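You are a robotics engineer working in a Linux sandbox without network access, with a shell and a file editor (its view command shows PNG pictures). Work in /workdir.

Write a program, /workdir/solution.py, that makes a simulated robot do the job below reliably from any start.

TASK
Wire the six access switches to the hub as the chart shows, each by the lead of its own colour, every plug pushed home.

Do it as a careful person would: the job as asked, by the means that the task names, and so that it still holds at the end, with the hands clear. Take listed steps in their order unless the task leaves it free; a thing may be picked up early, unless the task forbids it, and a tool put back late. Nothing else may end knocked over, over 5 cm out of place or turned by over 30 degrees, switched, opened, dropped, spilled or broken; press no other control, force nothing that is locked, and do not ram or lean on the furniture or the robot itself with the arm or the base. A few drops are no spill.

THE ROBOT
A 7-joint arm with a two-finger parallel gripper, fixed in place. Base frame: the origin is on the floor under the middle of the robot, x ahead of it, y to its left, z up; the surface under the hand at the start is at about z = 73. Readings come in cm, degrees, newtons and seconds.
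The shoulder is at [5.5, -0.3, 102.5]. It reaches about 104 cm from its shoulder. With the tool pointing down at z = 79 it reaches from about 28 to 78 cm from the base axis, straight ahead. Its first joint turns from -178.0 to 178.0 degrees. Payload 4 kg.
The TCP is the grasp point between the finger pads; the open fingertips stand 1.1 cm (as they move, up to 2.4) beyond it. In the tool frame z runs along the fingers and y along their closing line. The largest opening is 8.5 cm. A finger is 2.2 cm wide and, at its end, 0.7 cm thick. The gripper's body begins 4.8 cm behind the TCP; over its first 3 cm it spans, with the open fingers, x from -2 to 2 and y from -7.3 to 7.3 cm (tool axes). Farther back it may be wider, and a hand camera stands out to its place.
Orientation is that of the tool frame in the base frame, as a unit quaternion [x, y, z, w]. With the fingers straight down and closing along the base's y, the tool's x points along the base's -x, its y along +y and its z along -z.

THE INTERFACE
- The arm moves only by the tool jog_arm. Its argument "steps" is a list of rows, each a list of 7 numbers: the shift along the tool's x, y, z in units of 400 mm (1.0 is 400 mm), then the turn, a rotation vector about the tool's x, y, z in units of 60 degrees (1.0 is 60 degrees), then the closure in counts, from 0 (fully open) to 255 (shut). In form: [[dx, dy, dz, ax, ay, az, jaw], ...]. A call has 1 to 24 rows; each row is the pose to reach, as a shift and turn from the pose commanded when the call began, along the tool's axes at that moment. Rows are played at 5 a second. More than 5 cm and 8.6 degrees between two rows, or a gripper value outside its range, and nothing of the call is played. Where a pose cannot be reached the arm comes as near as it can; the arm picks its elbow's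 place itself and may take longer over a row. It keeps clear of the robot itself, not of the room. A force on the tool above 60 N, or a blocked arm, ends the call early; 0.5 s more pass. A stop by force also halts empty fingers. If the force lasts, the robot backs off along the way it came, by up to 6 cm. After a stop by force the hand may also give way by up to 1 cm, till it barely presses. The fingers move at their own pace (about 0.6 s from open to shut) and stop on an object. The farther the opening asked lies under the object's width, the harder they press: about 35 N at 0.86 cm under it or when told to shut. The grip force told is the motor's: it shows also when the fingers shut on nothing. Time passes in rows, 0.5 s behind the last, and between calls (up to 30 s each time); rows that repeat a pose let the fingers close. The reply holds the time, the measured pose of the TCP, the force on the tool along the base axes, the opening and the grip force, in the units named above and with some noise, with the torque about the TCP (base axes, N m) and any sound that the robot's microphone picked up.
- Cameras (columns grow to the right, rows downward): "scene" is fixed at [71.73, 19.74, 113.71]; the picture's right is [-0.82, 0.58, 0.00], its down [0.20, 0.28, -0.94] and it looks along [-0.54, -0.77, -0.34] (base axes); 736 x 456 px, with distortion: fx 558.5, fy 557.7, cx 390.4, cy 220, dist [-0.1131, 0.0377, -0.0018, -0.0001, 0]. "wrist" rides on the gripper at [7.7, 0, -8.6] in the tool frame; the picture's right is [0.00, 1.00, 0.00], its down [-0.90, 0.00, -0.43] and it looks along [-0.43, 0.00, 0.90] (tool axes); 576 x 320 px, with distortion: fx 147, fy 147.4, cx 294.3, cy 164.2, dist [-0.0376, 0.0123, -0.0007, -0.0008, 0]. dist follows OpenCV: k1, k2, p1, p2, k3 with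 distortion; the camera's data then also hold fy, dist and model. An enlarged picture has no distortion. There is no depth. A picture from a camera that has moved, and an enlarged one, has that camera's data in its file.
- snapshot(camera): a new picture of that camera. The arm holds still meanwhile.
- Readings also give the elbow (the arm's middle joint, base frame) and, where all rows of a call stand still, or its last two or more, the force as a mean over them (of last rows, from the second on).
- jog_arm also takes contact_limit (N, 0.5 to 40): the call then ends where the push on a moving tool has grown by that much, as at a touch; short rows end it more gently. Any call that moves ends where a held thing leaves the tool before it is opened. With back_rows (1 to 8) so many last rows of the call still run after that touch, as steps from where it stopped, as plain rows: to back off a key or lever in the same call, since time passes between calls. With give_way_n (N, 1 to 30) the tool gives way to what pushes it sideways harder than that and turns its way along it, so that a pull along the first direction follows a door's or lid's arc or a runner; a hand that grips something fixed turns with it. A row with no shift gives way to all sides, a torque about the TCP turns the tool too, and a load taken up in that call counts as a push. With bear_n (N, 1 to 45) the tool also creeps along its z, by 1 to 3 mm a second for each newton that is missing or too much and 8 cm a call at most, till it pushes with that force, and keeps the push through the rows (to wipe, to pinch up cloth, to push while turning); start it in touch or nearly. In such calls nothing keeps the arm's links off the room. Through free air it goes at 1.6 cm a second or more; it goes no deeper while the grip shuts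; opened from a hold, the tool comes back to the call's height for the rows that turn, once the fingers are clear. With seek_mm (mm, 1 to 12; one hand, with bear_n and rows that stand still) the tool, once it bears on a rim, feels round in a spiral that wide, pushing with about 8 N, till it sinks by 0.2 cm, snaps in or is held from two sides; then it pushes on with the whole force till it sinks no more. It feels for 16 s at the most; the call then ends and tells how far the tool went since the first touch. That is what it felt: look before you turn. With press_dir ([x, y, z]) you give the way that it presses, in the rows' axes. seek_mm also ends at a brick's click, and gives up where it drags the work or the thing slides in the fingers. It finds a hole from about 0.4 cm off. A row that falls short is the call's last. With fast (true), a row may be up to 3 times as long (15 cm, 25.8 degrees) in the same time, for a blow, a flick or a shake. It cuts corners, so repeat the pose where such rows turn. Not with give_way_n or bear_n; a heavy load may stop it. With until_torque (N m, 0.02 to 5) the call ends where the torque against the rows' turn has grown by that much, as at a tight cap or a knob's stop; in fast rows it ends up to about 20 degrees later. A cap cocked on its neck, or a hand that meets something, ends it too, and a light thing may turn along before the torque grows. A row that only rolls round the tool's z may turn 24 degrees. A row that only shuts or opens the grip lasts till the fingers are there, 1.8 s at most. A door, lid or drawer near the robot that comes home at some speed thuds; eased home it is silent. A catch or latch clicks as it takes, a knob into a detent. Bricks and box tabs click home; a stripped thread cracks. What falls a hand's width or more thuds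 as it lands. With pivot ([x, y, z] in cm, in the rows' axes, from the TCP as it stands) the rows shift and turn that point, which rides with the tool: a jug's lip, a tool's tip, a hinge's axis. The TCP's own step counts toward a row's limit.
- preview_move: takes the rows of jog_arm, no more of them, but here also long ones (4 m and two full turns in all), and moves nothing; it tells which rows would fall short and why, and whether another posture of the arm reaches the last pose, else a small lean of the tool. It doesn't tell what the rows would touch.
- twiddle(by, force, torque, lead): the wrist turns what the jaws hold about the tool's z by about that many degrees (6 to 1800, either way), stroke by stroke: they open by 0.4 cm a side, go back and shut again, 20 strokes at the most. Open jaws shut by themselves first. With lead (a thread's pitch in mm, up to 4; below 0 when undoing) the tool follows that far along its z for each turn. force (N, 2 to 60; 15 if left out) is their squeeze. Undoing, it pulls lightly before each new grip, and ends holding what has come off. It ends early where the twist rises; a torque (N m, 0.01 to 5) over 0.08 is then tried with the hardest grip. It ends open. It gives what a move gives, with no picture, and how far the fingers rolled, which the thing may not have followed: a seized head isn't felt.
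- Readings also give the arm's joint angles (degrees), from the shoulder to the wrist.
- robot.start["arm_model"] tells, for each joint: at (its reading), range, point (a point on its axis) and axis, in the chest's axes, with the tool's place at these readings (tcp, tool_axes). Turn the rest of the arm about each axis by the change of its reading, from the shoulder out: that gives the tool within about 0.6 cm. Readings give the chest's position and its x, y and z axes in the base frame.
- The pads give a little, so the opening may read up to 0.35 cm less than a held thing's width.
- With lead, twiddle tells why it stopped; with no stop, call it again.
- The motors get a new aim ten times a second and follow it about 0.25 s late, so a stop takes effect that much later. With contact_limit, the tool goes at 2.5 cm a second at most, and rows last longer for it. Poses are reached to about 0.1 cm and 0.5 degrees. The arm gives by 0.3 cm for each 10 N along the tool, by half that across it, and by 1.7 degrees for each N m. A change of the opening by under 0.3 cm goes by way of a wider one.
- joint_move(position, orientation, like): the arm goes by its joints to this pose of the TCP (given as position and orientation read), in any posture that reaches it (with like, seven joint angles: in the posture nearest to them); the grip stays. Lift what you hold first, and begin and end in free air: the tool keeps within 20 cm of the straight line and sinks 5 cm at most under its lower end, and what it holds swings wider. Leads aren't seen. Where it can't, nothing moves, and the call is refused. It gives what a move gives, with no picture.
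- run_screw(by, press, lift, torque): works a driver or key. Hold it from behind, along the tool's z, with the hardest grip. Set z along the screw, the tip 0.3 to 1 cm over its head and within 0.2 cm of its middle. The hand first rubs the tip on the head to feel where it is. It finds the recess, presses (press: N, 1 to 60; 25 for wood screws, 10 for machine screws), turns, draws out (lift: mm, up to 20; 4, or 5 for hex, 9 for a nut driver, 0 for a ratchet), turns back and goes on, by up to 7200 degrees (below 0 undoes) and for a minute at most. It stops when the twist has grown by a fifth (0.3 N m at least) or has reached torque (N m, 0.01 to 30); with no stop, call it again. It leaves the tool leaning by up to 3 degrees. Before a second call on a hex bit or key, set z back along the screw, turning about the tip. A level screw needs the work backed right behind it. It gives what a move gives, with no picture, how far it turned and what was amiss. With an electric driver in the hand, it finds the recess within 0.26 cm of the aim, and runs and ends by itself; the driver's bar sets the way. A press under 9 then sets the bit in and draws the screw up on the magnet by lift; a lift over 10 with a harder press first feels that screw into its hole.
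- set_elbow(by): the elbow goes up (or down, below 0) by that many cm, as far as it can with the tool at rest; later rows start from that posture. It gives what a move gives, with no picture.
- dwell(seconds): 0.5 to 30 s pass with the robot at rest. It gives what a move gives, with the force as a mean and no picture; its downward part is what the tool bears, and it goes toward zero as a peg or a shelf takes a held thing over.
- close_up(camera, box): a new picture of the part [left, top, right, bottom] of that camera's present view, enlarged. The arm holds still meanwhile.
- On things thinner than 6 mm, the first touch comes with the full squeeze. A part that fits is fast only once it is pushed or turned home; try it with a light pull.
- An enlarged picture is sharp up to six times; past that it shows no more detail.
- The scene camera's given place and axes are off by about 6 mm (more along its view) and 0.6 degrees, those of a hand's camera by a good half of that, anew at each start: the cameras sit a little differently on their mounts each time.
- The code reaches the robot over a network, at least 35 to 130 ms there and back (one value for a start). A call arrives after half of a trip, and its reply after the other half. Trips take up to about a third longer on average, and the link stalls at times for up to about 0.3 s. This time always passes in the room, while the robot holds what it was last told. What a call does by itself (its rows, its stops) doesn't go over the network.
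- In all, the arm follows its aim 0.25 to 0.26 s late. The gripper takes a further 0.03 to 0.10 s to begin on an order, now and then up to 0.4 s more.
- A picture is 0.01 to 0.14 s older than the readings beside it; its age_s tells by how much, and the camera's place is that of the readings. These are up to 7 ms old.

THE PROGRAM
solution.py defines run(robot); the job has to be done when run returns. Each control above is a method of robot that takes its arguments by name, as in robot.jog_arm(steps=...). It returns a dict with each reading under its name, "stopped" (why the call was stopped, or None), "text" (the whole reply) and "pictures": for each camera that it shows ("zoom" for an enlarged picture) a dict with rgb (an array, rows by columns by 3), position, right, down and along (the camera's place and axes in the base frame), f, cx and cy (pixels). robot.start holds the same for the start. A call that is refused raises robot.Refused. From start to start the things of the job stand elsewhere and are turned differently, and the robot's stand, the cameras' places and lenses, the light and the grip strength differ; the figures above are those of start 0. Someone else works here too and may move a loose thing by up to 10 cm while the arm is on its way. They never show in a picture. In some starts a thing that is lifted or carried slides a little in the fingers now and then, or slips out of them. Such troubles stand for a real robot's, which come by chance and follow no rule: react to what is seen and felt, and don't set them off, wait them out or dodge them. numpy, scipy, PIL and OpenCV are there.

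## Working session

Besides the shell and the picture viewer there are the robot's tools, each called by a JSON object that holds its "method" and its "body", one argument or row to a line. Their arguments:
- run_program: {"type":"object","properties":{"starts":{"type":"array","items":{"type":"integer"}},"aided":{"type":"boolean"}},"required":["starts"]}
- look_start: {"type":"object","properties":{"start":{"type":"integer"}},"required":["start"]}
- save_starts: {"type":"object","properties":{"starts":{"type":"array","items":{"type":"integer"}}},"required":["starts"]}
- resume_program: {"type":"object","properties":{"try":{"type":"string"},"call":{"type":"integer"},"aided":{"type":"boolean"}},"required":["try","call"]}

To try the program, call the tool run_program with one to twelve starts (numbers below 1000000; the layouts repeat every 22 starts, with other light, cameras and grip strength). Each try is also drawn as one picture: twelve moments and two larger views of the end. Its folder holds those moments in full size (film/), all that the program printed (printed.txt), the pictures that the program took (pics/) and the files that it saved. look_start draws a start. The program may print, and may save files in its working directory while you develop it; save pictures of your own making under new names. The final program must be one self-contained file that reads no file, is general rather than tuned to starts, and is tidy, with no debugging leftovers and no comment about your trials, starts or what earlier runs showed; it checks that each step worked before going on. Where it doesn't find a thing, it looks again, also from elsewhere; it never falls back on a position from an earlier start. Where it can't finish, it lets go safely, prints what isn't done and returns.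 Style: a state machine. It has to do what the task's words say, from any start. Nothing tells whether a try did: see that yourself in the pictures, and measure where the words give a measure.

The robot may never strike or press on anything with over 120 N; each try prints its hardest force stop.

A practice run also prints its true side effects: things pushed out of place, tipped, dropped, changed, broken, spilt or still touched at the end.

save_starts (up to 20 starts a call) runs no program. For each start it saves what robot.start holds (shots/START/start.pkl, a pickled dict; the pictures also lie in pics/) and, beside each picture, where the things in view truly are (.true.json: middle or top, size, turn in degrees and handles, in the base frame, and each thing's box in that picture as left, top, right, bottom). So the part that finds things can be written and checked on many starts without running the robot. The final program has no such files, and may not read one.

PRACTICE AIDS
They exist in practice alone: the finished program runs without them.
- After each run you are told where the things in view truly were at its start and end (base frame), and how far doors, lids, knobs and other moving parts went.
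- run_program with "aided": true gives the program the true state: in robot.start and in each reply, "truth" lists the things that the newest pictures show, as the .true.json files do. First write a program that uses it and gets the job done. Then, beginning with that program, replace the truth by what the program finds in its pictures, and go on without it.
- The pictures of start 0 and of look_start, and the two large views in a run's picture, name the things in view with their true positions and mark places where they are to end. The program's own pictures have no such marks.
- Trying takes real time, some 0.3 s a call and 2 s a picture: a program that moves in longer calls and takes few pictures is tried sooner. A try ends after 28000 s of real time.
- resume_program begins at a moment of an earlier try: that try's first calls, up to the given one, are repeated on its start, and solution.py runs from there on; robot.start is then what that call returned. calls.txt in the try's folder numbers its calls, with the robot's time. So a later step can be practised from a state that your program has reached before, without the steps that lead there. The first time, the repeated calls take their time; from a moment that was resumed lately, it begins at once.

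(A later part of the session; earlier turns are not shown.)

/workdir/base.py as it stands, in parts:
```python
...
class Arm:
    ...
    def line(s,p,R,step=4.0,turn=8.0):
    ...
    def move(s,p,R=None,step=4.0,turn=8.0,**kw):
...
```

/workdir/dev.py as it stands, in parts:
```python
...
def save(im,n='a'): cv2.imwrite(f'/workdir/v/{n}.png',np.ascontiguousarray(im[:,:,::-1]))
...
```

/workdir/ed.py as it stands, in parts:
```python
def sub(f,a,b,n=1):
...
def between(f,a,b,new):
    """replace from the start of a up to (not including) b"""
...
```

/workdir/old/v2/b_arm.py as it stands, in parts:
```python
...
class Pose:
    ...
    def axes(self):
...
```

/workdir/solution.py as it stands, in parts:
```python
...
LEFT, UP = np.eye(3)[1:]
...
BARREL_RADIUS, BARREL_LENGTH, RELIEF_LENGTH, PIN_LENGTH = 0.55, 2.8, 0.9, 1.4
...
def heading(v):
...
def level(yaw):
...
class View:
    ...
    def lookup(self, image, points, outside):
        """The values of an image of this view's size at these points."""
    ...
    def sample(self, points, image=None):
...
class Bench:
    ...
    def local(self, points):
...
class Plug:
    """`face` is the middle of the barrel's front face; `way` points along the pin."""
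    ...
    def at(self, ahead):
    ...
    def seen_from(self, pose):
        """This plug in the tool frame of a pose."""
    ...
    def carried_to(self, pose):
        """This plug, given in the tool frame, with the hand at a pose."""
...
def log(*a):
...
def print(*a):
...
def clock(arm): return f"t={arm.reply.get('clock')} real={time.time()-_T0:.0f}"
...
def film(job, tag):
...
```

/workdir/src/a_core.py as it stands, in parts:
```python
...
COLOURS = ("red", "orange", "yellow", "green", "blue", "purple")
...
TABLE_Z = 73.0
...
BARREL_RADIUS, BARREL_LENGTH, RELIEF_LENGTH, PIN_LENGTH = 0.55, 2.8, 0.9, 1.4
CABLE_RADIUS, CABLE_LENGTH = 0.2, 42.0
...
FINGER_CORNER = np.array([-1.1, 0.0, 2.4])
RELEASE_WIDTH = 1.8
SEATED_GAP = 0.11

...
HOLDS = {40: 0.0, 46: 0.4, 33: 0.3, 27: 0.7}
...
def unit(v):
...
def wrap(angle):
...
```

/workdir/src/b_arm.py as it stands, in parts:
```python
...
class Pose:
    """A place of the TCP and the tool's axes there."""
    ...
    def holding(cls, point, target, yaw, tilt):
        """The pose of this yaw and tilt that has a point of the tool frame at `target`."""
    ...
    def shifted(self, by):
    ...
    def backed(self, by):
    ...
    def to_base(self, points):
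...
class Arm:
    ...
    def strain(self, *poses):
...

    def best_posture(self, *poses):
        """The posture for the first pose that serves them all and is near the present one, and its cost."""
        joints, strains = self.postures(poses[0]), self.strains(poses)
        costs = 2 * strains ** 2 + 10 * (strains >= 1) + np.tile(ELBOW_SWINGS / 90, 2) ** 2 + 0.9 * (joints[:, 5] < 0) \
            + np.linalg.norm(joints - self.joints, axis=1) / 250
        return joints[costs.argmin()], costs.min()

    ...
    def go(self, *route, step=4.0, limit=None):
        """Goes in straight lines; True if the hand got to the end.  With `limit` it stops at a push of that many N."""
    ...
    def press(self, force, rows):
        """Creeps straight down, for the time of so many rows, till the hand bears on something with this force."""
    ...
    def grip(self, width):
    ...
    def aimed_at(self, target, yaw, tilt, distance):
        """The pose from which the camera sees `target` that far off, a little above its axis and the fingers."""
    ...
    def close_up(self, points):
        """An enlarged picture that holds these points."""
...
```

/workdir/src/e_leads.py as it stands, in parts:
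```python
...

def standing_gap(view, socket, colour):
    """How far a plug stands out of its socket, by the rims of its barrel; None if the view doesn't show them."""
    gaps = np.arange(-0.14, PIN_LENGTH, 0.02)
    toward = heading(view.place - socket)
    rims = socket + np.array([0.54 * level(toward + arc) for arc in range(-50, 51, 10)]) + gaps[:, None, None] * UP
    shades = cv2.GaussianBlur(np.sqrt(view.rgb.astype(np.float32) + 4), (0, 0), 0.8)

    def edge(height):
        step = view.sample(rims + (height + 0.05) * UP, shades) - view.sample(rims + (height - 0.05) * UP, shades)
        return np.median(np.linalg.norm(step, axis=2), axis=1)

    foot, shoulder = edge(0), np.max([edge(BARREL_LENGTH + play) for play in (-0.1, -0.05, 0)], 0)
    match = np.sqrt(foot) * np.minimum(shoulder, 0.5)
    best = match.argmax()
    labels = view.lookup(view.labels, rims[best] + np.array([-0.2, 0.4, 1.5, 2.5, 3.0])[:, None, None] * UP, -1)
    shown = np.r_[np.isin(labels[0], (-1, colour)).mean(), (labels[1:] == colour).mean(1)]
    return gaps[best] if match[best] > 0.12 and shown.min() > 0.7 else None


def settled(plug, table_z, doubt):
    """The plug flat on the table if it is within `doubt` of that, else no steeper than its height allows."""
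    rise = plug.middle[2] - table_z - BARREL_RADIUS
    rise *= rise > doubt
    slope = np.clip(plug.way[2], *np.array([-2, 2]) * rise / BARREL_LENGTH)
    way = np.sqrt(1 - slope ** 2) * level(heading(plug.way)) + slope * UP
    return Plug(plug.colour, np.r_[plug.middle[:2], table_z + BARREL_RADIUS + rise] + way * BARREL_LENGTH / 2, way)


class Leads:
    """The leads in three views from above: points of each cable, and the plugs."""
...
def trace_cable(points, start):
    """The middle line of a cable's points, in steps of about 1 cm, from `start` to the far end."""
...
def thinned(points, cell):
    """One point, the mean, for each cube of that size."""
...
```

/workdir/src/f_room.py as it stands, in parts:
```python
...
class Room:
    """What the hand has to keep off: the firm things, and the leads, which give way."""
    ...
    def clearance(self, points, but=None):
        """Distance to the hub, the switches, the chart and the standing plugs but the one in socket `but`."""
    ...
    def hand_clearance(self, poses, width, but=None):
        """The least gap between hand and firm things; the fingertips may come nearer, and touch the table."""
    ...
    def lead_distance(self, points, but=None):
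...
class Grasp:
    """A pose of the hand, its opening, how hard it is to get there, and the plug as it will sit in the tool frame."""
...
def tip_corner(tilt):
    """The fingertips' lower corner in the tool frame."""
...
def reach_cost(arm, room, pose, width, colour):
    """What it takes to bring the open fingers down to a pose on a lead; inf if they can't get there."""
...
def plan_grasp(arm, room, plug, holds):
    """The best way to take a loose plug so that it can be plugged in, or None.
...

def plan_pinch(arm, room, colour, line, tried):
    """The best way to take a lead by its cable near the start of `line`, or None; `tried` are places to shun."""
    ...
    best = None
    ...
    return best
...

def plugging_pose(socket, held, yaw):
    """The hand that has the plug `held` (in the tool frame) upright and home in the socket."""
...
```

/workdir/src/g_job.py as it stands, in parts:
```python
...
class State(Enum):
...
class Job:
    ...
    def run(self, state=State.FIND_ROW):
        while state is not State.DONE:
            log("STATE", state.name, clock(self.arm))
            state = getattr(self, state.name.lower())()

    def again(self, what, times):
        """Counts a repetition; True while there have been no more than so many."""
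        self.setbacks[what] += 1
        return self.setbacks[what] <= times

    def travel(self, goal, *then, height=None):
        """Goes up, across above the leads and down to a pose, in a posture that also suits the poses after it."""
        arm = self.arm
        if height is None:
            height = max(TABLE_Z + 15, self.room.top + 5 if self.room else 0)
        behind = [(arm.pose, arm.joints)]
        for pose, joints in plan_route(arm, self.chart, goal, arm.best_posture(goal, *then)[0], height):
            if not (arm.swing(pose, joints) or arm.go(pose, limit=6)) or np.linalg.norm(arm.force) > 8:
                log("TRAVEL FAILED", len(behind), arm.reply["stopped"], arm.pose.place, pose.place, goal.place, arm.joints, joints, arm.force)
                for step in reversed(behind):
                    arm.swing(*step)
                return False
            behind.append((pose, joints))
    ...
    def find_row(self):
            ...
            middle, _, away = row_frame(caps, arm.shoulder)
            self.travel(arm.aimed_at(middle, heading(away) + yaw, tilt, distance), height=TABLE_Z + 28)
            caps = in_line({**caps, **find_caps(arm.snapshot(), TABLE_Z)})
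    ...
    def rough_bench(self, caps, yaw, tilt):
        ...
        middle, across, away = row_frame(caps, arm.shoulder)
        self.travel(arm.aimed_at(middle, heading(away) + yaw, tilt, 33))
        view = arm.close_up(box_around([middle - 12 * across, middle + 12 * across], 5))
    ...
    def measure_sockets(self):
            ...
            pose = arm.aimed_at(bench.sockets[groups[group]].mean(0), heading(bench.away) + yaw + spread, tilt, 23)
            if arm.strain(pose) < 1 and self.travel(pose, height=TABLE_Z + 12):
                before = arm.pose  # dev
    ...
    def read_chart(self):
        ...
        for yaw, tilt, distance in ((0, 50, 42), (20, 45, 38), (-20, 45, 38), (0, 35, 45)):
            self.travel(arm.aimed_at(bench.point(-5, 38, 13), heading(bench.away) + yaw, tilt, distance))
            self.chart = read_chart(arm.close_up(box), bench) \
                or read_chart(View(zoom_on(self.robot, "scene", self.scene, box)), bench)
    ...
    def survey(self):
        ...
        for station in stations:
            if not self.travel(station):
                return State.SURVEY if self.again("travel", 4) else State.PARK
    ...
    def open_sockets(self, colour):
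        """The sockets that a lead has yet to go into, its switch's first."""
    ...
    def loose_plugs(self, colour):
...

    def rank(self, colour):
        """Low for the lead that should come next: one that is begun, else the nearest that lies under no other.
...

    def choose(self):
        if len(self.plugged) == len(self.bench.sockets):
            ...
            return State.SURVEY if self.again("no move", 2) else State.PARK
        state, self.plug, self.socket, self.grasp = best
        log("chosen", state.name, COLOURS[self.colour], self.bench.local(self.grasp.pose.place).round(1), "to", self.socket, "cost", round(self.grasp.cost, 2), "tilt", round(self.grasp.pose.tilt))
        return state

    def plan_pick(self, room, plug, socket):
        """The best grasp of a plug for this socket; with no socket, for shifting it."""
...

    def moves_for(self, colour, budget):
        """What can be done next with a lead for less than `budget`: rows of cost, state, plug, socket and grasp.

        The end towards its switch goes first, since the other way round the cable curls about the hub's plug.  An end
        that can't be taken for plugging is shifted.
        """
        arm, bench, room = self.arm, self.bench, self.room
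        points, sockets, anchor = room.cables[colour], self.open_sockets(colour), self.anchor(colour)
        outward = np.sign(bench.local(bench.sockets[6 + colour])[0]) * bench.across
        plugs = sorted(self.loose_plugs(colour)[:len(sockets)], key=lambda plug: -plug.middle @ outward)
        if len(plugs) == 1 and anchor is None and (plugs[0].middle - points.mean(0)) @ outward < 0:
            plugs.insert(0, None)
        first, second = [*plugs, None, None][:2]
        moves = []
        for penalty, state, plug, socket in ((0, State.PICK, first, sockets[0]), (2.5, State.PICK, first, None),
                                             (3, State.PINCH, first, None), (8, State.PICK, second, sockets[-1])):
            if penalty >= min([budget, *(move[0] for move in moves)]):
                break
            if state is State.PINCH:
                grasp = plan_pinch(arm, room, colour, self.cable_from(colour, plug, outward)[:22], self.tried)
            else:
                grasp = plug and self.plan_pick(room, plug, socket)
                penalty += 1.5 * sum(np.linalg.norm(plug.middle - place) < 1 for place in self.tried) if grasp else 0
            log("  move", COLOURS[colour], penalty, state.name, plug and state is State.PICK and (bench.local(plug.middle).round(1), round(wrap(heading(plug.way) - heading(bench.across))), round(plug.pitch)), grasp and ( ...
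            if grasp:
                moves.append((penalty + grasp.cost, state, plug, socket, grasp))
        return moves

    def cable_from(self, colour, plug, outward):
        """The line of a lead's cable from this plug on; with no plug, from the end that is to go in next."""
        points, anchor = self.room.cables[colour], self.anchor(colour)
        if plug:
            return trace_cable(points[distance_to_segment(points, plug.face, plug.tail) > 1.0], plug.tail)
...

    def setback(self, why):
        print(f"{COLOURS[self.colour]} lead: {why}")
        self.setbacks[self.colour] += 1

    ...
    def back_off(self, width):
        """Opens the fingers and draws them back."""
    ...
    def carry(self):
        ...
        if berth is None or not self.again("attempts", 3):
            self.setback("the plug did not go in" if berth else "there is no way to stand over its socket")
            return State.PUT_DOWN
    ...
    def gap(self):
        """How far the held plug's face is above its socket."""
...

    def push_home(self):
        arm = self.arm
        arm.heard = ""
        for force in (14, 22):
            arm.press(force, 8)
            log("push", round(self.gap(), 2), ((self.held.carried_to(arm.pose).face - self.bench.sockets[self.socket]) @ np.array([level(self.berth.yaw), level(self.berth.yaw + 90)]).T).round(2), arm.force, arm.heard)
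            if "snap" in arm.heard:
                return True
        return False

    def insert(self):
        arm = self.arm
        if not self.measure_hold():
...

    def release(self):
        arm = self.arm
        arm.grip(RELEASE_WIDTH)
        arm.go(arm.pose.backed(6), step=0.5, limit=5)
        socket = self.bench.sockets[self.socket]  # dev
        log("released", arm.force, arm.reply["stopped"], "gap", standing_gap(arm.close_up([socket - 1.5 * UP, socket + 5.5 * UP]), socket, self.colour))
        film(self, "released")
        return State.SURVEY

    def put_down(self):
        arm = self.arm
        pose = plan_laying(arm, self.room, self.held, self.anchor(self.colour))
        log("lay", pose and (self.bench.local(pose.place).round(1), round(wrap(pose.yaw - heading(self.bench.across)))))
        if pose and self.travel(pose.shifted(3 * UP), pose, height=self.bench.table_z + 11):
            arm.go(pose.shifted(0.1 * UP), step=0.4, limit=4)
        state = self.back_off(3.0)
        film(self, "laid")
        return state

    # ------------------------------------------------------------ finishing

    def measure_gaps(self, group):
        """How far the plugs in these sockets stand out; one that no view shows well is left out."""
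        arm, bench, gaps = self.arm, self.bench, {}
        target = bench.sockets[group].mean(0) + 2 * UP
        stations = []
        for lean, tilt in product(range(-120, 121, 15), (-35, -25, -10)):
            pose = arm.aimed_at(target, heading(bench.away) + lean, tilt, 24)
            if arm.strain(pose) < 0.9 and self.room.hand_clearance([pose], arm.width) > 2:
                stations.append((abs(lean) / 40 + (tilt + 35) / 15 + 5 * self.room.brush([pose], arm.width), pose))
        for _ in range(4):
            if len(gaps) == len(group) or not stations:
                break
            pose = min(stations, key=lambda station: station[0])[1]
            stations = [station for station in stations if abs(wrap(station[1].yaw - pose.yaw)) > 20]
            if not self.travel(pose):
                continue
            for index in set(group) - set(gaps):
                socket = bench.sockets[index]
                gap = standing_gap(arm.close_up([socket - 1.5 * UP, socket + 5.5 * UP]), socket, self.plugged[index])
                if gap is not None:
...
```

```bash
cd /workdir && mkdir -p old/v4 && cp -r src solution.py old/v4/ && cat ed.py && cat src/c_row.py && python3 - <<'E'
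from ed import *
between('e_leads.py','def standing_gap','def settled','''def standing_gap(view, socket, colour):
    """How far a plug stands out of its socket, by the rims of its barrel; None if the view doesn't show its foot."""
    gaps = np.arange(-0.12, PIN_LENGTH, 0.02)
    toward = heading(view.place - socket)
    rims = socket + np.array([0.54 * level(toward + arc) for arc in range(-50, 51, 10)]) + gaps[:, None, None] * UP
    shades = cv2.GaussianBlur(np.sqrt(view.rgb.astype(np.float32) + 4), (0, 0), 0.8)

    def edge(height):
        step = view.sample(rims + (height + 0.05) * UP, shades) - view.sample(rims + (height - 0.05) * UP, shades)
        return np.median(np.linalg.norm(step, axis=2), axis=1)

    def share(height, labels):
        return np.isin(view.lookup(view.labels, rims + height * UP, -1), labels).mean(1)

    shown = np.min([*(share(height, (-1, colour)) for height in (-0.25, -0.1)),
                    *(share(height, colour) for height in (0.1, 0.4)),
                    *(1 - share(height, -1) for height in (0.9, 1.5, 2.4))], 0) > 0.7
    foot, shoulder = edge(0) * shown, np.max([edge(BARREL_LENGTH + play) for play in (-0.1, -0.05, 0)], 0)
    best = (np.sqrt(foot) * np.clip(shoulder, 0.2, 0.5)).argmax()
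    return gaps[best] if best > 0 and foot[best] > 1.2 else None


''')
E
grep -n "def settled" -B3 src/e_leads.py
```

```text
def sub(f,a,b,n=1):
    f='/workdir/src/'+f; s=open(f).read(); assert s.count(a)>=1,(f,a)
    if n==1: assert s.count(a)==1,(f,a,s.count(a))
    open(f,'w').write(s.replace(a,b))
def between(f,a,b,new):
    """replace from the start of a up to (not including) b"""
    f='/workdir/src/'+f; s=open(f).read(); assert s.count(a)==1,(f,a,s.count(a)); i=s.index(a); j=s.index(b,i+1) if b else len(s)
    open(f,'w').write(s[:i]+new+s[j:])
# ---------------------------------------------------------------- the switches and the hub

def find_caps(view, table_z):
    """The switches' caps in a picture: {colour index: centre}."""
    sheet = Sheet.around([0, 0, table_z + CAP_HEIGHT], 90, 0.3)
    flat = view.sample(sheet.grid())
    labels = colour_labels(flat)
    brightness = flat.max(2)
    around = np.radians(np.arange(0, 360, 10))
    caps = {}
    for colour in range(len(COLOURS)):
        mask = cv2.morphologyEx((labels == colour).astype(np.uint8), cv2.MORPH_CLOSE, disc(4))
        mask = cv2.morphologyEx(binary_fill_holes(mask).astype(np.uint8), cv2.MORPH_OPEN, disc(5))
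        best = 0.0
        for contour in cv2.findContours(mask, cv2.RETR_EXTERNAL, cv2.CHAIN_APPROX_NONE)[0]:
            (col, row), sides, _ = cv2.minAreaRect(contour)
            short, long = sorted(np.multiply(sides, sheet.step))
            if not (1.4 * CAP_RADIUS < short < 2.5 * CAP_RADIUS and long < 3.2 * CAP_RADIUS):
                continue
            reach = np.linspace(1.15, 1.5, 4)[:, None] * CAP_RADIUS / sheet.step
            rim = map_coordinates(brightness, [row + reach * np.sin(around), col + reach * np.cos(around)], order=0)
            dark = np.mean(((rim > 0) & (rim < 0.5 * brightness[int(row), int(col)] + 15)).any(0))
            if dark > max(best, 0.25):
                best, caps[colour] = dark, sheet.point(col, row)
    return in_line(caps)


def in_line(points):
    """The largest subset of a dict of points that lies in one row."""
    best = {}
    for a in points.values():
        for b in points.values():
            if 5 < np.linalg.norm(b - a) < 75:
                normal = np.cross(UP, unit(b - a))
                row = {k: p for k, p in points.items()
                       if abs((p - a) @ normal) < 4 and np.linalg.norm(p - (a + b) / 2) < 70}
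                best = max(best, row, key=len)
    return best


def socket_contrast(flat, colour):
    """What stands out at a socket: darkness on the hub (colour None), colourfulness on a switch."""
    flat = flat.astype(np.float32)
    if colour is None:
        return -flat.mean(2)
    return flat.max(2) - flat.min(2)


def socket_response(view, sheet, colour):
    """How much each place of the sheet looks like the middle of a socket."""
    grid = sheet.grid()
    flat = view.sample(grid)
    outer, inner = (HUB_DISC, -1.0) if colour is None else (RING_OUTER, RING_INNER)
    half = int(round((outer + 0.3) / sheet.step))
    radius = np.hypot(*np.mgrid[-half:half + 1, -half:half + 1]) * sheet.step
    pattern = np.clip(np.minimum(outer - radius, radius - inner) / sheet.step, -1, 1).astype(np.float32)
    contrast = socket_contrast(flat, colour)
    response = np.pad(cv2.matchTemplate(contrast, pattern, cv2.TM_CCOEFF_NORMED), half)
    response[cv2.erode(view.sees(grid).astype(np.uint8), disc(half)) == 0] = 0
    if colour is not None:
        own = cv2.blur((colour_labels(flat) == colour).astype(np.float32), (2 * half, 2 * half))
        response[own < 0.08] = 0
    return response, contrast


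def find_socket(view, guess, colour, search):
    """The middle of the socket near `guess`, on the level of `guess`, or None."""
    sheet = Sheet.around(guess, search + 1.3, 0.04)
    response, contrast = socket_response(view, sheet, colour)
    row, col = np.unravel_index(response.argmax(), response.shape)
    if response[row, col] < 0.45:
        return None
    middle = np.array([col, row], float)
    spokes = np.array([level(yaw)[:2] for yaw in np.arange(0, 360, 7.5)])
    radii = ((HUB_DISC if colour is None else RING_OUTER) + np.arange(-0.2, 0.201, 0.01)) / sheet.step
    design = np.column_stack([spokes, np.ones(len(spokes))])
    for _ in range(2):
        places = middle + spokes[:, None] * radii[:, None]
        drop = np.maximum(-np.diff(map_coordinates(contrast, [places[..., 1], places[..., 0]], order=1)), 0) ** 3
        edge = drop @ (radii[1:] + radii[:-1]) / 2 / (drop.sum(1) + 1e-9)
        fit = least_squares(lambda x: design @ x - edge, [0, 0, radii.mean()], loss="cauchy", f_scale=0.3)
        middle += fit.x[:2]
    return sheet.point(*middle) if np.mean(np.abs(fit.fun) < 0.6) > 0.6 else None


def find_hub(view, middle, across):
    """Rough places of the six hub sockets, in order along `across`, or None."""
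    best, sockets = 0.4, None
    for skew in (-3, -1.5, 0, 1.5, 3):
        axis = turn(UP, skew) @ across
        sheet = Sheet(middle, axis, np.cross(UP, axis), (-16, 16), (-6, 6), HUB_PITCH / 35)
        response = cv2.dilate(socket_response(view, sheet, None)[0], np.ones((3, 7), np.uint8))
        width = response.shape[1] - 5 * 35
        total = np.mean([response[:, 35 * k:35 * k + width] for k in range(6)], 0)
        row, col = np.unravel_index(cv2.blur(total, (5, 3)).argmax(), total.shape)
        if total[row, col] > best:
            best, sockets = total[row, col], sheet.point(col + 35 * np.arange(6), np.full(6, row))
    return sockets


class Bench:
    """The sockets: 0 to 5 are the hub's, in the order of their numbers; 6 to 11 the switches', by colour."""

    def __init__(self, sockets):
        self.sockets = np.array(sockets, float)
        self.sightings = []

    @property
    def caps(self):
        return self.sockets[6:] - CAP_TO_SOCKET * self.away + (CAP_HEIGHT - BLOCK_HEIGHT) * UP

    @property
    def table_z(self):
        return self.sockets[0, 2] - HUB_HEIGHT

    @property
    def across(self):
        return unit(self.sockets[5] - self.sockets[0])

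    @property
    def away(self):
        return np.cross(UP, self.across)

    @property
    def origin(self):
        return self.sockets[:6].mean(0) - HUB_HEIGHT * UP

    def point(self, across, away, up=0.0):
        return self.origin + across * self.across + away * self.away + up * UP

    def local(self, points):
        return (np.asarray(points) - self.origin) @ np.column_stack([self.across, self.away, UP])

    def groups(self):
        """The sockets' indices from left to right: those of the left switches, of the hub, of the right switches."""
        return np.split(np.argsort(self.local(self.sockets)[:, 0]), [3, 9])

    def times_seen(self, index):
        return sum(seen == index for seen, _, _ in self.sightings)

    def look(self, view, search):
        """Notes every socket that this picture shows well."""
        for index, socket in enumerate(self.sockets):
            if view.sees(socket, 15) and view.scale(socket) > 8 and unit(view.place - socket)[2] > 0.55:
                found = find_socket(view, socket, None if index < 6 else index - 6, search)
                if found is not None:
                    self.sightings.append((index, view, view.project(found)))

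    def adjust(self, mount):
        """Fits the sockets and the camera's mount to all sightings; returns the mount and the misses in cm."""
        def unpack(x):
            hub = x[6:9] + np.outer(np.arange(6) - 2.5, HUB_PITCH * level(x[9]))
            return np.vstack([hub, np.column_stack([x[11:].reshape(6, 2), np.full(6, x[8] + x[10])])])

        def misses(x):
            sockets = unpack(x)
            for view in {view for _, view, _ in self.sightings}:
                view.correct(x[:6])
            return np.array([(view.project(sockets[i]) - pixel) / view.scale(sockets[i])
                             for i, view, pixel in self.sightings])

        step_down = BLOCK_HEIGHT - HUB_HEIGHT
        start = np.r_[mount, self.sockets[:6].mean(0), heading(self.across), step_down, self.sockets[6:, :2].ravel()]
        expected = np.r_[np.zeros(6), start[6:]]
        spread = np.r_[[0.4] * 3, [0.008] * 3, [3.0] * 4, 0.3, [3.0] * 12]
        fit = least_squares(lambda x: np.r_[misses(x).ravel() / 0.015, 0.7 * (x - expected) / spread], start,
                            loss="soft_l1", f_scale=2.0, x_scale=spread)
        self.sockets = unpack(fit.x)
        return fit.x[:6], np.linalg.norm(misses(fit.x), axis=1)
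182-    return gaps[best] if best > 0 and foot[best] > 1.2 else None
183-
184-
185:def settled(plug, table_z, doubt):
```

```bash
cd /workdir && python3 - <<'E'
from ed import *
sub('a_core.py','SEATED_GAP = 0.11','SEATED_GAP = 0.13')
sub('b_arm.py','''    def best_posture(self, *poses):''','''    def within_reach(self, pose):
        """This pose, moved on the level to or from the shoulder as little as it takes to reach it at ease."""
        inward = level(heading(self.shoulder - pose.place))
        poses = [pose.shifted(by * inward) for by in sorted(range(-8, 17, 2), key=abs)]
        return min(poses, key=lambda pose: max(self.strain(pose), 0.85))

    def best_posture(self, *poses):''')
# ---- pinch with true lengths
between('f_room.py','def plan_pinch','def plugging_pose','''def plan_pinch(arm, room, colour, line, anchor, tried):
    """The best way to take a lead by its cable near the start of `line`, or None; `tried` are places to shun.

    Cable that the line doesn't account for is taken to hang beyond its start.
    """
    if len(line) < 3:
        return None
    lengths = np.r_[0, np.cumsum(np.linalg.norm(np.diff(line, axis=0), axis=1))]
    reaches = np.zeros(len(line)) if anchor is None else np.linalg.norm(line - anchor, axis=1)
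    unseen = max(CABLE_LENGTH - reaches.min() - lengths[-1 if anchor is None else reaches.argmin()] - 2, 0)
    best = None
    for index in range(1, min(len(line) - 1, 22)):
        point, way = line[index], unit(line[index - 1] - line[index + 1])
        beyond = min(lengths[index] + unseen, CABLE_LENGTH - reaches[index] - 3)
        if abs(way[2]) > 0.75 or room.clearance(point) < 0.3 or beyond > CABLE_LENGTH - 16:
            continue
        base = lengths[index] / 5 + 3 * sum(np.linalg.norm(point - place) < 2 for place in tried)
        for skew, tilt, width, flip in product((0, 25, -25, 45, -45), (25, 45, 0, -25), (2.2, 1.3), (0, 180)):
            cost = base + abs(skew) / 30 + abs(tilt - 25) / 60 + 0.5 * (2.2 - width) + flip / 360
            if best and cost > best.cost - 0.1:
                continue
            width += abs(skew) / 30
            corner = np.r_[point[:2], max(point[2] - 0.9, room.bench.table_z)]
            pose = Pose.holding(tip_corner(tilt), corner, heading(way) + skew + flip, tilt)
            cost += reach_cost(arm, room, pose, width, colour)
            if cost < (best.cost if best else np.inf):
                along = level(heading(way) + skew)
                face = corner + 0.4 * UP + (beyond + RELIEF_LENGTH + BARREL_LENGTH) * along
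                best = Grasp(pose, width, cost, Plug(colour, face, along).seen_from(pose))
    return best


def overhang(held):
    """The length of cable between the fingers and a held lead's plug."""
    return (held.tail - tip_corner(0)) @ held.way


def plan_laying(arm, room, held, other_end, anchored):
    """Where to lay a held end of a lead so that its plug is easy to take again, or None.

    The cable is stiff and pushes the plug along unless it lies nearly stretched; an anchored one must not go taut.
    """
    bench, now, beyond = room.bench, held.carried_to(arm.pose), overhang(held)
    tilt = float(np.clip(wrap(90 * np.sign(held.way[0]) - np.degrees(np.arctan2(held.way[0], held.way[2]))), -30, 50))
    options = []
    for across, away, lean in product(range(-39, 40, 3), range(8, 27, 2), range(0, 181, 20)):
        way = level(heading(bench.across) + lean)
        plug = Plug(held.colour, bench.point(across, away, BARREL_RADIUS) + way * BARREL_LENGTH / 2, way)
        span, bend = np.linalg.norm(plug.tail - other_end), abs(wrap(heading(plug.tail - other_end) - heading(way)))
        cost = np.linalg.norm(plug.middle - now.middle) / 20 + abs(away - 14) / 12 + 1 - way[:2] @ now.way[:2]
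        if not anchored:
            options.append((cost + abs(way @ bench.away) + bend / 60 + max(CABLE_LENGTH - 2 - span, 0) / 4, plug))
        elif np.linalg.norm(plug.tail - beyond * way - other_end) < CABLE_LENGTH - beyond - 6:
            options.append((cost + bend / 20 + abs(CABLE_LENGTH - 10 - span) / 3, plug))
    if not options:
        return None
    spines = np.array([plug.at(np.arange(-5.0, 3.0)) for _, plug in options])
    space = np.minimum(room.lead_distance(spines, held.colour), room.clearance(spines) - 1).min(1)
    costs = np.array([cost for cost, _ in options]) + 2 * np.maximum(2.5 - space, 0)
    for plug in (options[index][1] for index in costs.argsort()[:80]):
        pose = Pose.holding(held.middle, plug.middle, heading(plug.way) + (180 if held.way[0] < 0 else 0), tilt)
        lowest = pose.to_base([tip_corner(tilt), held.face, held.at(-BARREL_LENGTH)])[:, 2] \\
            - [0, BARREL_RADIUS, BARREL_RADIUS]
        pose = pose.shifted((bench.table_z - lowest.min()) * UP)
        if bench.local(pose.place)[1] > 5 and reach_cost(arm, room, pose, 3.0, held.colour) < 2:
            grasp = plan_grasp(arm, room, plug, HOLDS)
            if grasp and grasp.cost < 2:
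                return pose
    return None


''')
# ---- job
sub('g_job.py','''        while state is not State.DONE:
            log("STATE", state.name, clock(self.arm))
            state = getattr(self, state.name.lower())()
''','''        while state is not State.DONE:
            log("STATE", state.name, clock(self.arm))
            try:
                state = getattr(self, state.name.lower())()
            except Exception as error:
                log("EXCEPTION", __import__("traceback").format_exc())
                print(f"The step {state.name} broke off: {error}")
                state = self.recover(state)

    def recover(self, state):
        """Lets go safely after a step has broken off; returns the state to go on with."""
        if state is State.PARK:
            return State.DONE
        if state in (State.CARRY, State.INSERT):
            return State.PUT_DOWN
        if state in (State.PICK, State.PINCH, State.RELEASE, State.PUT_DOWN, State.SEAT):
            self.back_off(RELEASE_WIDTH)
        if not self.again("errors", 5):
            return State.PARK
        return State.SURVEY if self.chart else State.FIND_ROW
''')
sub('g_job.py','''            self.travel(arm.aimed_at(middle, heading(away) + yaw, tilt, distance), height=TABLE_Z + 28)''',
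'''            pose = arm.aimed_at(middle, heading(away) + yaw, tilt, distance)
            self.travel(arm.within_reach(pose), height=TABLE_Z + 28)''')
sub('g_job.py','''        self.travel(arm.aimed_at(middle, heading(away) + yaw, tilt, 33))''','''        self.travel(arm.within_reach(arm.aimed_at(middle, heading(away) + yaw, tilt, 33)))''')
sub('g_job.py','''            if arm.strain(pose) < 1 and self.travel(pose, height=TABLE_Z + 12):''','''            pose = arm.within_reach(pose)
            if arm.strain(pose) < 1 and self.travel(pose, height=TABLE_Z + 12):''')
sub('g_job.py','''            self.travel(arm.aimed_at(bench.point(-5, 38, 13), heading(bench.away) + yaw, tilt, distance))
''','''            pose = arm.aimed_at(bench.point(-5, 38, 13), heading(bench.away) + yaw, tilt, distance)
            self.travel(arm.within_reach(pose))
''')
sub('g_job.py','''            if not self.travel(station):''','''            if not self.travel(arm.within_reach(station)):''')
between('g_job.py','    def rank(self, colour):','    def choose(self):','''    def is_astray(self, colour):
        """Whether a lead that is not yet begun lies over the row, where others would pin it down."""
        _, away, height = self.bench.local(self.room.cables[colour]).T
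        return self.anchor(colour) is None and self.setbacks["astray", colour] < 4 \\
            and np.sum(away < np.where(height > 1.8, 4.0, 1.5)) > 25

    def rank(self, colour):
        """Low for the lead that should come next: one astray, one begun, else the nearest that lies under no other.

        A lead whose sockets are close together waits, as its slack may fall over other sockets.
        """
        bench = self.bench
        distance = np.mean(np.abs(bench.local(self.room.cables[colour])[:, 1]))
        covers = sum(bool(self.open_sockets(other)) for other in self.leads.covered_by[colour])
        slack = np.linalg.norm(bench.sockets[6 + colour] - bench.sockets[self.chart.wiring[colour]]) < 11
        return 0.15 * distance + 3 * covers + 2.8 * slack + 1.2 * self.setbacks[colour] \\
            + 9 * len(self.open_sockets(colour)) - 20 * self.is_astray(colour)

''')
sub('g_job.py','''        state, self.plug, self.socket, self.grasp = best
''','''        state, self.plug, self.socket, self.grasp = best
        self.setbacks["astray", self.colour] += self.is_astray(self.colour)
''')
between('g_job.py','    def moves_for(self, colour, budget):','    def cable_from','''    def moves_for(self, colour, budget):
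        """What can be done next with a lead for less than `budget`: rows of cost, state, plug, socket and grasp.

        The end towards its switch goes first, since the other way round the cable curls about the hub's plug.  An end
        that can't be taken for plugging is shifted, and so is the nearer end of a lead that is astray.
        """
        arm, bench, room = self.arm, self.bench, self.room
        points, sockets, anchor = room.cables[colour], self.open_sockets(colour), self.anchor(colour)
        astray = self.is_astray(colour)
        outward = -bench.away if astray else np.sign(bench.local(bench.sockets[6 + colour])[0]) * bench.across
        plugs = sorted(self.loose_plugs(colour)[:len(sockets)], key=lambda plug: -plug.middle @ outward)
        if len(plugs) == 1 and anchor is None and (plugs[0].middle - points.mean(0)) @ outward < 0:
            plugs.insert(0, None)
        first, second = [*plugs, None, None][:2]
        options = [(2.5, State.PICK, first, None), (3, State.PINCH, first, None), (8, State.PICK, second, sockets[-1])]
        if not astray:
            options.insert(0, (0, State.PICK, first, sockets[0]))
        moves = []
        for penalty, state, plug, socket in options:
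            if penalty >= min([budget, *(move[0] for move in moves)]):
                break
            if state is State.PINCH:
                grasp = plan_pinch(arm, room, colour, self.cable_from(colour, plug, outward), anchor, self.tried)
            else:
                grasp = plug and self.plan_pick(room, plug, socket)
                penalty += 1.5 * sum(np.linalg.norm(plug.middle - place) < 1 for place in self.tried) if grasp else 0
            log("  move", COLOURS[colour], penalty, state.name, plug and state is State.PICK and (bench.local(plug.middle).round(1), round(wrap(heading(plug.way) - heading(bench.across))), round(plug.pitch)), grasp and (round(float(grasp.width), 1), round(float(grasp.cost), 2), round(float(overhang(grasp.held)), 1)))
            if grasp:
                moves.append((penalty + grasp.cost, state, plug, socket, grasp))
        return moves

''')
sub('g_job.py','''    def setback(self, why):
        print(f"{COLOURS[self.colour]} lead: {why}")
        self.setbacks[self.colour] += 1''','''    def setback(self, why, weight=1):
        print(f"{COLOURS[self.colour]} lead: {why}")
        self.setbacks[self.colour] += weight''')
sub('g_job.py','''else "there is no way to stand over its socket")''','''else "there is no way to stand over its socket", 4)''')
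between('g_job.py','    def push_home(self):','    def insert(self):','''    def push_home(self):
        """Pushes the held plug down, harder if it isn't home at once; True if it was heard to snap in."""
        arm = self.arm
        arm.heard = ""
        for force in (14, 21):
            arm.press(force, 8)
            log("push", round(self.gap(), 2), ((self.held.carried_to(arm.pose).face - self.bench.sockets[self.socket]) @ np.array([level(self.berth.yaw), level(self.berth.yaw + 90)]).T).round(2), arm.force, arm.heard)
            if "snap" in arm.heard and self.gap() < 0.04:
                break
        return "snap" in arm.heard

''')
between('g_job.py','    def release(self):','    # ------------------------------------------------------------ finishing','''    def release(self):
        arm = self.arm
        arm.go(arm.pose.shifted(GIVE * max(arm.force[2], 0) * UP))
        log("unloaded", arm.force)
        arm.grip(RELEASE_WIDTH)
        arm.go(arm.pose.backed(6), step=0.5, limit=5)
        socket = self.bench.sockets[self.socket]  # dev
        log("released", arm.force, arm.reply["stopped"], "gap", standing_gap(arm.close_up([socket - 1.5 * UP, socket + 5.5 * UP]), socket, self.colour))
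        film(self, "released")
        self.withdraw()
        return State.SURVEY

    def withdraw(self):
        """Lifts the hand out of the leads; where one of them holds it, it goes back and tries from a little aside."""
        arm, bench, start = self.arm, self.bench, self.arm.pose
        for shift in (0 * UP, -6 * start.axes[:, 2], 3 * UP - 6 * bench.away, 2 * UP + 6 * bench.across,
                      2 * UP - 6 * bench.across):
            aside = start.shifted(shift)
            if not shift.any() or arm.strain(aside) < 1 and self.room.hand_clearance([aside], arm.width) > 0.5:
                above = arm.within_reach(aside.shifted((bench.table_z + 26 - aside.place[2]) * UP))
                if arm.go(aside, above, step=2, limit=6):
                    return
                log("SNAGGED", shift, bench.local(arm.pose.place), arm.force, arm.reply["stopped"])
                film(self, f"snagged{shift.sum():.0f}")
                arm.go(start, step=2)

    def put_down(self):
        arm, bench, anchor = self.arm, self.bench, self.anchor(self.colour)
        points = self.room.cables[self.colour]
        other_end = points[np.linalg.norm(points - self.tried[-1], axis=1).argmax()] if anchor is None else anchor
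        pose = plan_laying(arm, self.room, self.held, other_end, anchor is not None)
        lift = np.clip(overhang(self.held) + 9, 11, 24 if anchor is None else 16)
        log("lay", pose and (bench.local(pose.place).round(1), round(wrap(pose.yaw - heading(bench.across)))), "over", round(overhang(self.held), 1))
        if pose and self.travel(pose.shifted(3 * UP), pose, height=bench.table_z + lift):
            arm.go(pose.shifted(0.1 * UP), step=0.4, limit=4)
        state = self.back_off(3.0)
        film(self, "laid")
        return state

''')
sub('a_core.py','RELEASE_WIDTH = 1.8\n','GIVE = 0.018\nRELEASE_WIDTH = 1.8\n')
E
cat t12.py; ./build.sh; python3 -c "import ast;ast.parse(open('solution.py').read())"
```

```text
from dev import *
for a in sys.argv[1:]:
    run,n=a.split(':'); n=int(n)
    arm,b,ch,vs,home=state(run,n); t=time.time(); L=Leads(vs,b,ch); room=Room(b,ch,set(home),L.points); print('==',a,'leads',round(time.time()-t,1),{COLOURS[k]:[COLOURS[o] for o in c] for k,c in enumerate(L.covered_by) if c})
    j=Job.__new__(Job); j.arm,j.bench,j.chart,j.leads,j.room,j.plugged=arm,b,ch,L,room,home; j.setbacks=Counter(); j.tried=[]; j.doubtful=set(); j.checked=set()
    t=time.time(); s=j.choose(); print(round(time.time()-t,1))
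    if s in (State.PICK,State.PINCH):
        g=j.grasp.pose.shifted(8*UP)
        t=time.time(); q=arm.best_posture(g,j.grasp.pose)[0]; r=plan_route(arm,ch,g,q,89); print('route',round(time.time()-t,2),len(r),q.round())
        arm.pose,arm.joints=r[-1]
        if j.socket is not None:
            t=time.time(); p=plan_plugging(arm,room,j.socket,j.grasp.held).pose; so=stand_off(b,p); q=arm.best_posture(so,p)[0]; r=plan_route(arm,ch,so,q,88); print('berth',round(time.time()-t,2),round(wrap(p.yaw-heading(b.away))))
            for p,q in r: print('    ',b.local(p.place).round(),q.round(),round(wrap(p.yaw-heading(b.away))),round(angle_between(p.axes[:,2],-UP)))
        else:
            t=time.time(); p=plan_laying(arm,room,j.grasp.held,j.anchor(j.colour)); print('lay',round(time.time()-t,1),p and (b.local(p.place),wrap(p.yaw-heading(b.across))))
```

```bash
cd /workdir && python3 - <<'E'
s=open('t12.py').read()
s=s.replace("""p=plan_laying(arm,room,j.grasp.held,j.anchor(j.colour)); print(""","""an=j.anchor(j.colour); P=room.cables[j.colour]; oe=P[np.linalg.norm(P-j.grasp.pose.place,axis=1).argmax()] if an is None else an; arm.pose=j.grasp.pose.shifted(4*UP); p=plan_laying(arm,room,j.grasp.held,oe,an is not None); print('other',b.local(oe),'virtual',p and b.local(j.grasp.held.carried_to(p).face),""")
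s=s.replace("t=time.time(); s=j.choose()","print('astray',[(COLOURS[c],int(np.sum((l:=b.local(room.cables[c]))[:,1]<np.where(l[:,2]>1.8,4,1.5))),len(l)) for c in range(6) if j.anchor(c) is None]); t=time.time(); s=j.choose()")
open('t12.py','w').write(s)
E
python3 t12.py 016_start15:1 016_start5:1 016_start15:32 016_start15:16 016_start5:16 016_start1:1 016_start10:1 016_start21:1 2>&1 | cut -c1-220
```

```text
== 016_start15:1 leads 2.1 {'red': ['orange', 'purple'], 'orange': ['red'], 'blue': ['purple']}
astray [('red', 476, 1425), ('orange', 247, 2375), ('yellow', 0, 2413), ('green', 693, 2162), ('blue', 0, 2104), ('purple', 0, 2506)]
  rank green 2.2 set()
  move green 2.5 PICK (array([ -3.5, -10.7,   0.9]), -93, -16) (2.3, 0.9, -2.3)
  move green 3 PINCH False (2.2, 0.21, 0.0)
  rank orange 2.3 {0}
  move orange 2.5 PICK (array([-30.2,   7.4,   0.5]), -176, 0) (2.3, 0.0, -2.3)
  rank red 5.9 {1, 5}
  rank purple 20.3 set()
  rank yellow 21.6 set()
  rank blue 23.5 {5}
chosen PICK orange [-30.2   7.4   2.8] to None cost 0.0 tilt 0
0.1
route 0.08 7 [-39.  35. -17. 102.  14.  45.  64.]
other [17.316 12.009  0.175] virtual [-31.4   14.     0.55] lay 0.6 (array([-30. ,  14. ,   2.8]), -180.0)
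== 016_start5:1 leads 1.8 {'orange': ['red'], 'green': ['orange']}
astray [('red', 0, 2037), ('orange', 0, 1707), ('yellow', 0, 2118), ('green', 662, 1939), ('blue', 0, 2086), ('purple', 0, 2266)]
  rank green 5.4 {1}
  move green 2.5 PICK (array([13.2, -4.8,  1.3]), -50, -24) None
  move green 3 PINCH False (2.2, 3.45, 16.3)
  rank red 19.3 set()
  rank blue 20.8 set()
  rank purple 21.5 set()
  rank yellow 22.2 set()
  rank orange 22.9 {0}
chosen PINCH green [0.2 8.3 2.9] to None cost 3.45 tilt 25
1.7
route 0.04 3 [   2.   44.   29.   96.    3.   56. -119.]
other [-25.853  19.077   0.175] virtual [19.4  10.    0.55] lay 0.5 (array([-1.577, 10.   ,  2.79 ]), 0.0)
== 016_start15:32 leads 1.2 {'yellow': ['orange', 'green']}
astray []
  rank red 9.8 set()
  move red 0 PICK None None
  move red 2.5 PICK None None
  move red 3 PINCH None None
  move red 8 PICK None None
0.0
== 016_start15:16 leads 1.5 {'orange': ['blue'], 'green': ['orange', 'yellow']}
astray [('orange', 0, 1925), ('yellow', 0, 2297), ('green', 182, 1431)]
  rank green 8.2 {1, 2}
  move green 2.5 PICK None None
  move green 3 PINCH None (2.2, 2.72, 12.6)
  rank red 9.8 set()
  move red 0 PICK None None
  move red 2.5 PICK None None
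  move red 3 PINCH None None
  rank blue 10.1 set()
  move blue 0.0 PICK (array([-15.4,  14.2,   0.5]), 151, 0) (2.5, 0.07, -2.3)
  rank yellow 21.5 set()
  rank orange 22.4 {4}
chosen PICK blue [-13.8  13.3   2.4] to 2 cost 0.07 tilt 50
1.6
route 0.08 9 [-108.   58.  -49.  108.  -21.   29.  110.]
berth 0.05 0
     [-14.  13.  15.] [-110.   54.  -53.  108.  -22.   32.  110.] 62 51
     [-10.  11.  16.] [-96.  43. -37.  94. -11.  56.  79.] 56 34
     [-6.  8. 16.] [-75.  42. -17.  80.   0.  78.  44.] 28 22
     [-2.  4. 15.] [-58.  53.   0.  66.   9.  98.  11.] 0 38
     [-2.  4. 10.] [-59.  59.  -0.  66.   9.  94.  11.] 0 40
== 016_start5:16 leads 1.0 {'green': ['red', 'orange'], 'blue': ['yellow'], 'purple': ['red']}
astray []
  rank green 12.4 {0, 1}
  move green 0 PICK (array([13.7, -5.1,  1. ]), -60, -20) None
  move green 2.5 PICK (array([13.7, -5.1,  1. ]), -60, -20) None
  move green 3 PINCH False None
  move green 8 PICK None None
5.2
== 016_start1:1 leads 1.5 {'orange': ['red'], 'green': ['red', 'orange', 'yellow'], 'purple': ['blue']}
astray [('red', 0, 1967), ('orange', 1, 2164), ('yellow', 0, 2457), ('green', 0, 2113), ('blue', 0, 2296), ('purple', 0, 1980)]
  rank red 19.9 set()
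  move red 0.0 PICK (array([-28.4,  15.5,   0.5]), 180, 0) (2.5, 0.07, -2.3)
  rank blue 20.6 set()
  rank yellow 21.9 set()
  rank orange 22.7 {0}
  rank purple 23.8 {4}
  rank green 31.0 {0, 1, 2}
chosen PICK red [-26.5  15.5   2.4] to 6 cost 0.07 tilt 50
0.1
route 0.08 9 [-67.  65. -11.  60. -39.  76. 122.]
berth 0.09 -50
     [-27.  16.  15.] [-67.  61. -12.  60. -40.  78. 122.] 91 51
     [-27.  14.  16.] [-64.  59. -10.  59. -36.  82.  93.] 76 47
     [-28.  12.  17.] [-60.  56.  -7.  58. -31.  85.  60.] 49 40
     [-28.  10.  17.] [-56.  55.  -4.  57. -29.  88.  26.] 9 37
     [-29.   8.  16.] [-54.  57.  -2.  56. -28.  92.  -8.] -27 38
     [-30.   6.  15.] [-52.  58.  -1.  56. -27.  95. -37.] -49 40
     [-30.   6.   9.] [-51.  64.  -0.  56. -26.  92. -37.] -50 40
== 016_start10:1 leads 1.9 {'red': ['blue', 'purple'], 'orange': ['blue'], 'green': ['blue']}
astray [('red', 0, 2035), ('orange', 0, 2140), ('yellow', 0, 2208), ('green', 0, 2302), ('blue', 0, 2469), ('purple', 0, 2313)]
  rank blue 20.2 set()
  move blue 0.0 PICK (array([26.7, 18.5,  0.5]), 0, 0) (2.5, 0.07, -2.3)
  rank purple 20.9 set()
  rank yellow 21.9 set()
  rank orange 22.7 {4}
  rank green 24.9 {4}
  rank red 26.3 {4, 5}
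chosen PICK blue [24.9 18.5  2.4] to 10 cost 0.07 tilt 50
0.1
route 0.03 3 [ -56.   62.   11.   67.   53.   50. -110.]
berth 0.08 40
     [25. 19. 15.] [ -55.   58.   12.   68.   53.   52. -110.] -91 52
     [23. 16. 16.] [-56.  56.   9.  66.  47.  59. -81.] -79 47
     [21. 14. 17.] [-58.  54.   6.  63.  41.  67. -50.] -56 42
     [19. 11. 17.] [-60.  54.   3.  61.  37.  75. -17.] -19 39
     [17.  9. 16.] [-60.  56.   2.  58.  36.  83.  18.] 20 40
     [15.  6. 15.] [-60.  58.   1.  56.  33.  89.  46.] 39 40
     [15.  6.  9.] [-61.  63.  -0.  56.  32.  86.  46.] 40 40
== 016_start21:1 leads 2.1 {'orange': ['green']}
astray [('red', 0, 2078), ('orange', 2, 2215), ('yellow', 0, 2508), ('green', 0, 2375), ('blue', 0, 1958), ('purple', 0, 2102)]
  rank blue 19.0 set()
  move blue 0.0 PICK (array([19.5,  6.3,  0.5]), -1, 0) (2.1, 1.59, -2.3)
  rank red 20.7 set()
  rank purple 21.4 set()
  rank yellow 22.2 set()
  rank green 22.6 set()
  rank orange 22.7 {3}
chosen PICK blue [17.7  6.5  2.4] to 10 cost 1.59 tilt 50
0.5
route 0.04 4 [ -35.   56.   37.   98.   34.   37. -118.]
berth 0.09 30
     [18.  7. 15.] [ -33.   51.   40.   98.   35.   40. -118.] -104 51
     [17.  7. 16.] [-39.  49.  32.  92.  32.  50. -89.] -92 48
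     [17.  7. 17.] [-47.  47.  24.  85.  29.  60. -57.] -69 43
     [16.  7. 17.] [-53.  48.  16.  77.  29.  71. -24.] -29 40
     [16.  7. 16.] [-59.  52.   8.  69.  30.  82.  12.] 10 41
     [15.  7. 15.] [-64.  56.   1.  62.  30.  90.  40.] 29 40
     [15.  7.  9.] [-65.  61.  -0.  61.  29.  86.  40.] 30 40
```

```bash
cd /workdir && cat > t19.py <<'E'
from dev import *
arm,b,ch,vs,home=state('016_start15',1); L=Leads(vs,b,ch)
l=b.local(L.points[1]); m=l[:,1]<4; print(thinned(l[m],3).round(1))
arm,b,ch,vs,home=state('016_start15',32); L=Leads(vs,b,ch); room=Room(b,ch,set(home),L.points)
an=b.sockets[6]+3.7*UP
line=trace_cable(L.points[0],an)[::-1]; print(b.local(line).round(1)); print(len(L.points[0]))
save(np.vstack([cv2.resize(v.rgb,(1100,int(v.rgb.shape[0]*1100/v.rgb.shape[1]))) for v in vs]))
E
python3 t19.py
```

```text
[[-25.1  -3.3   2.4]
 [-24.7  -3.    3.2]
 [-24.4  -2.2   2.6]
 [-24.3  -2.5   3.2]
 [-23.5  -0.8   2.6]
 [-23.5  -1.1   3.3]
 [-22.8   0.8   2.5]
 [-22.4   0.7   3.3]]
[[-32.4   2.1   2.1]
 [-32.    2.3   3.1]
 [-31.5   2.4   4.4]
 [-31.    2.5   5.8]]
574
```

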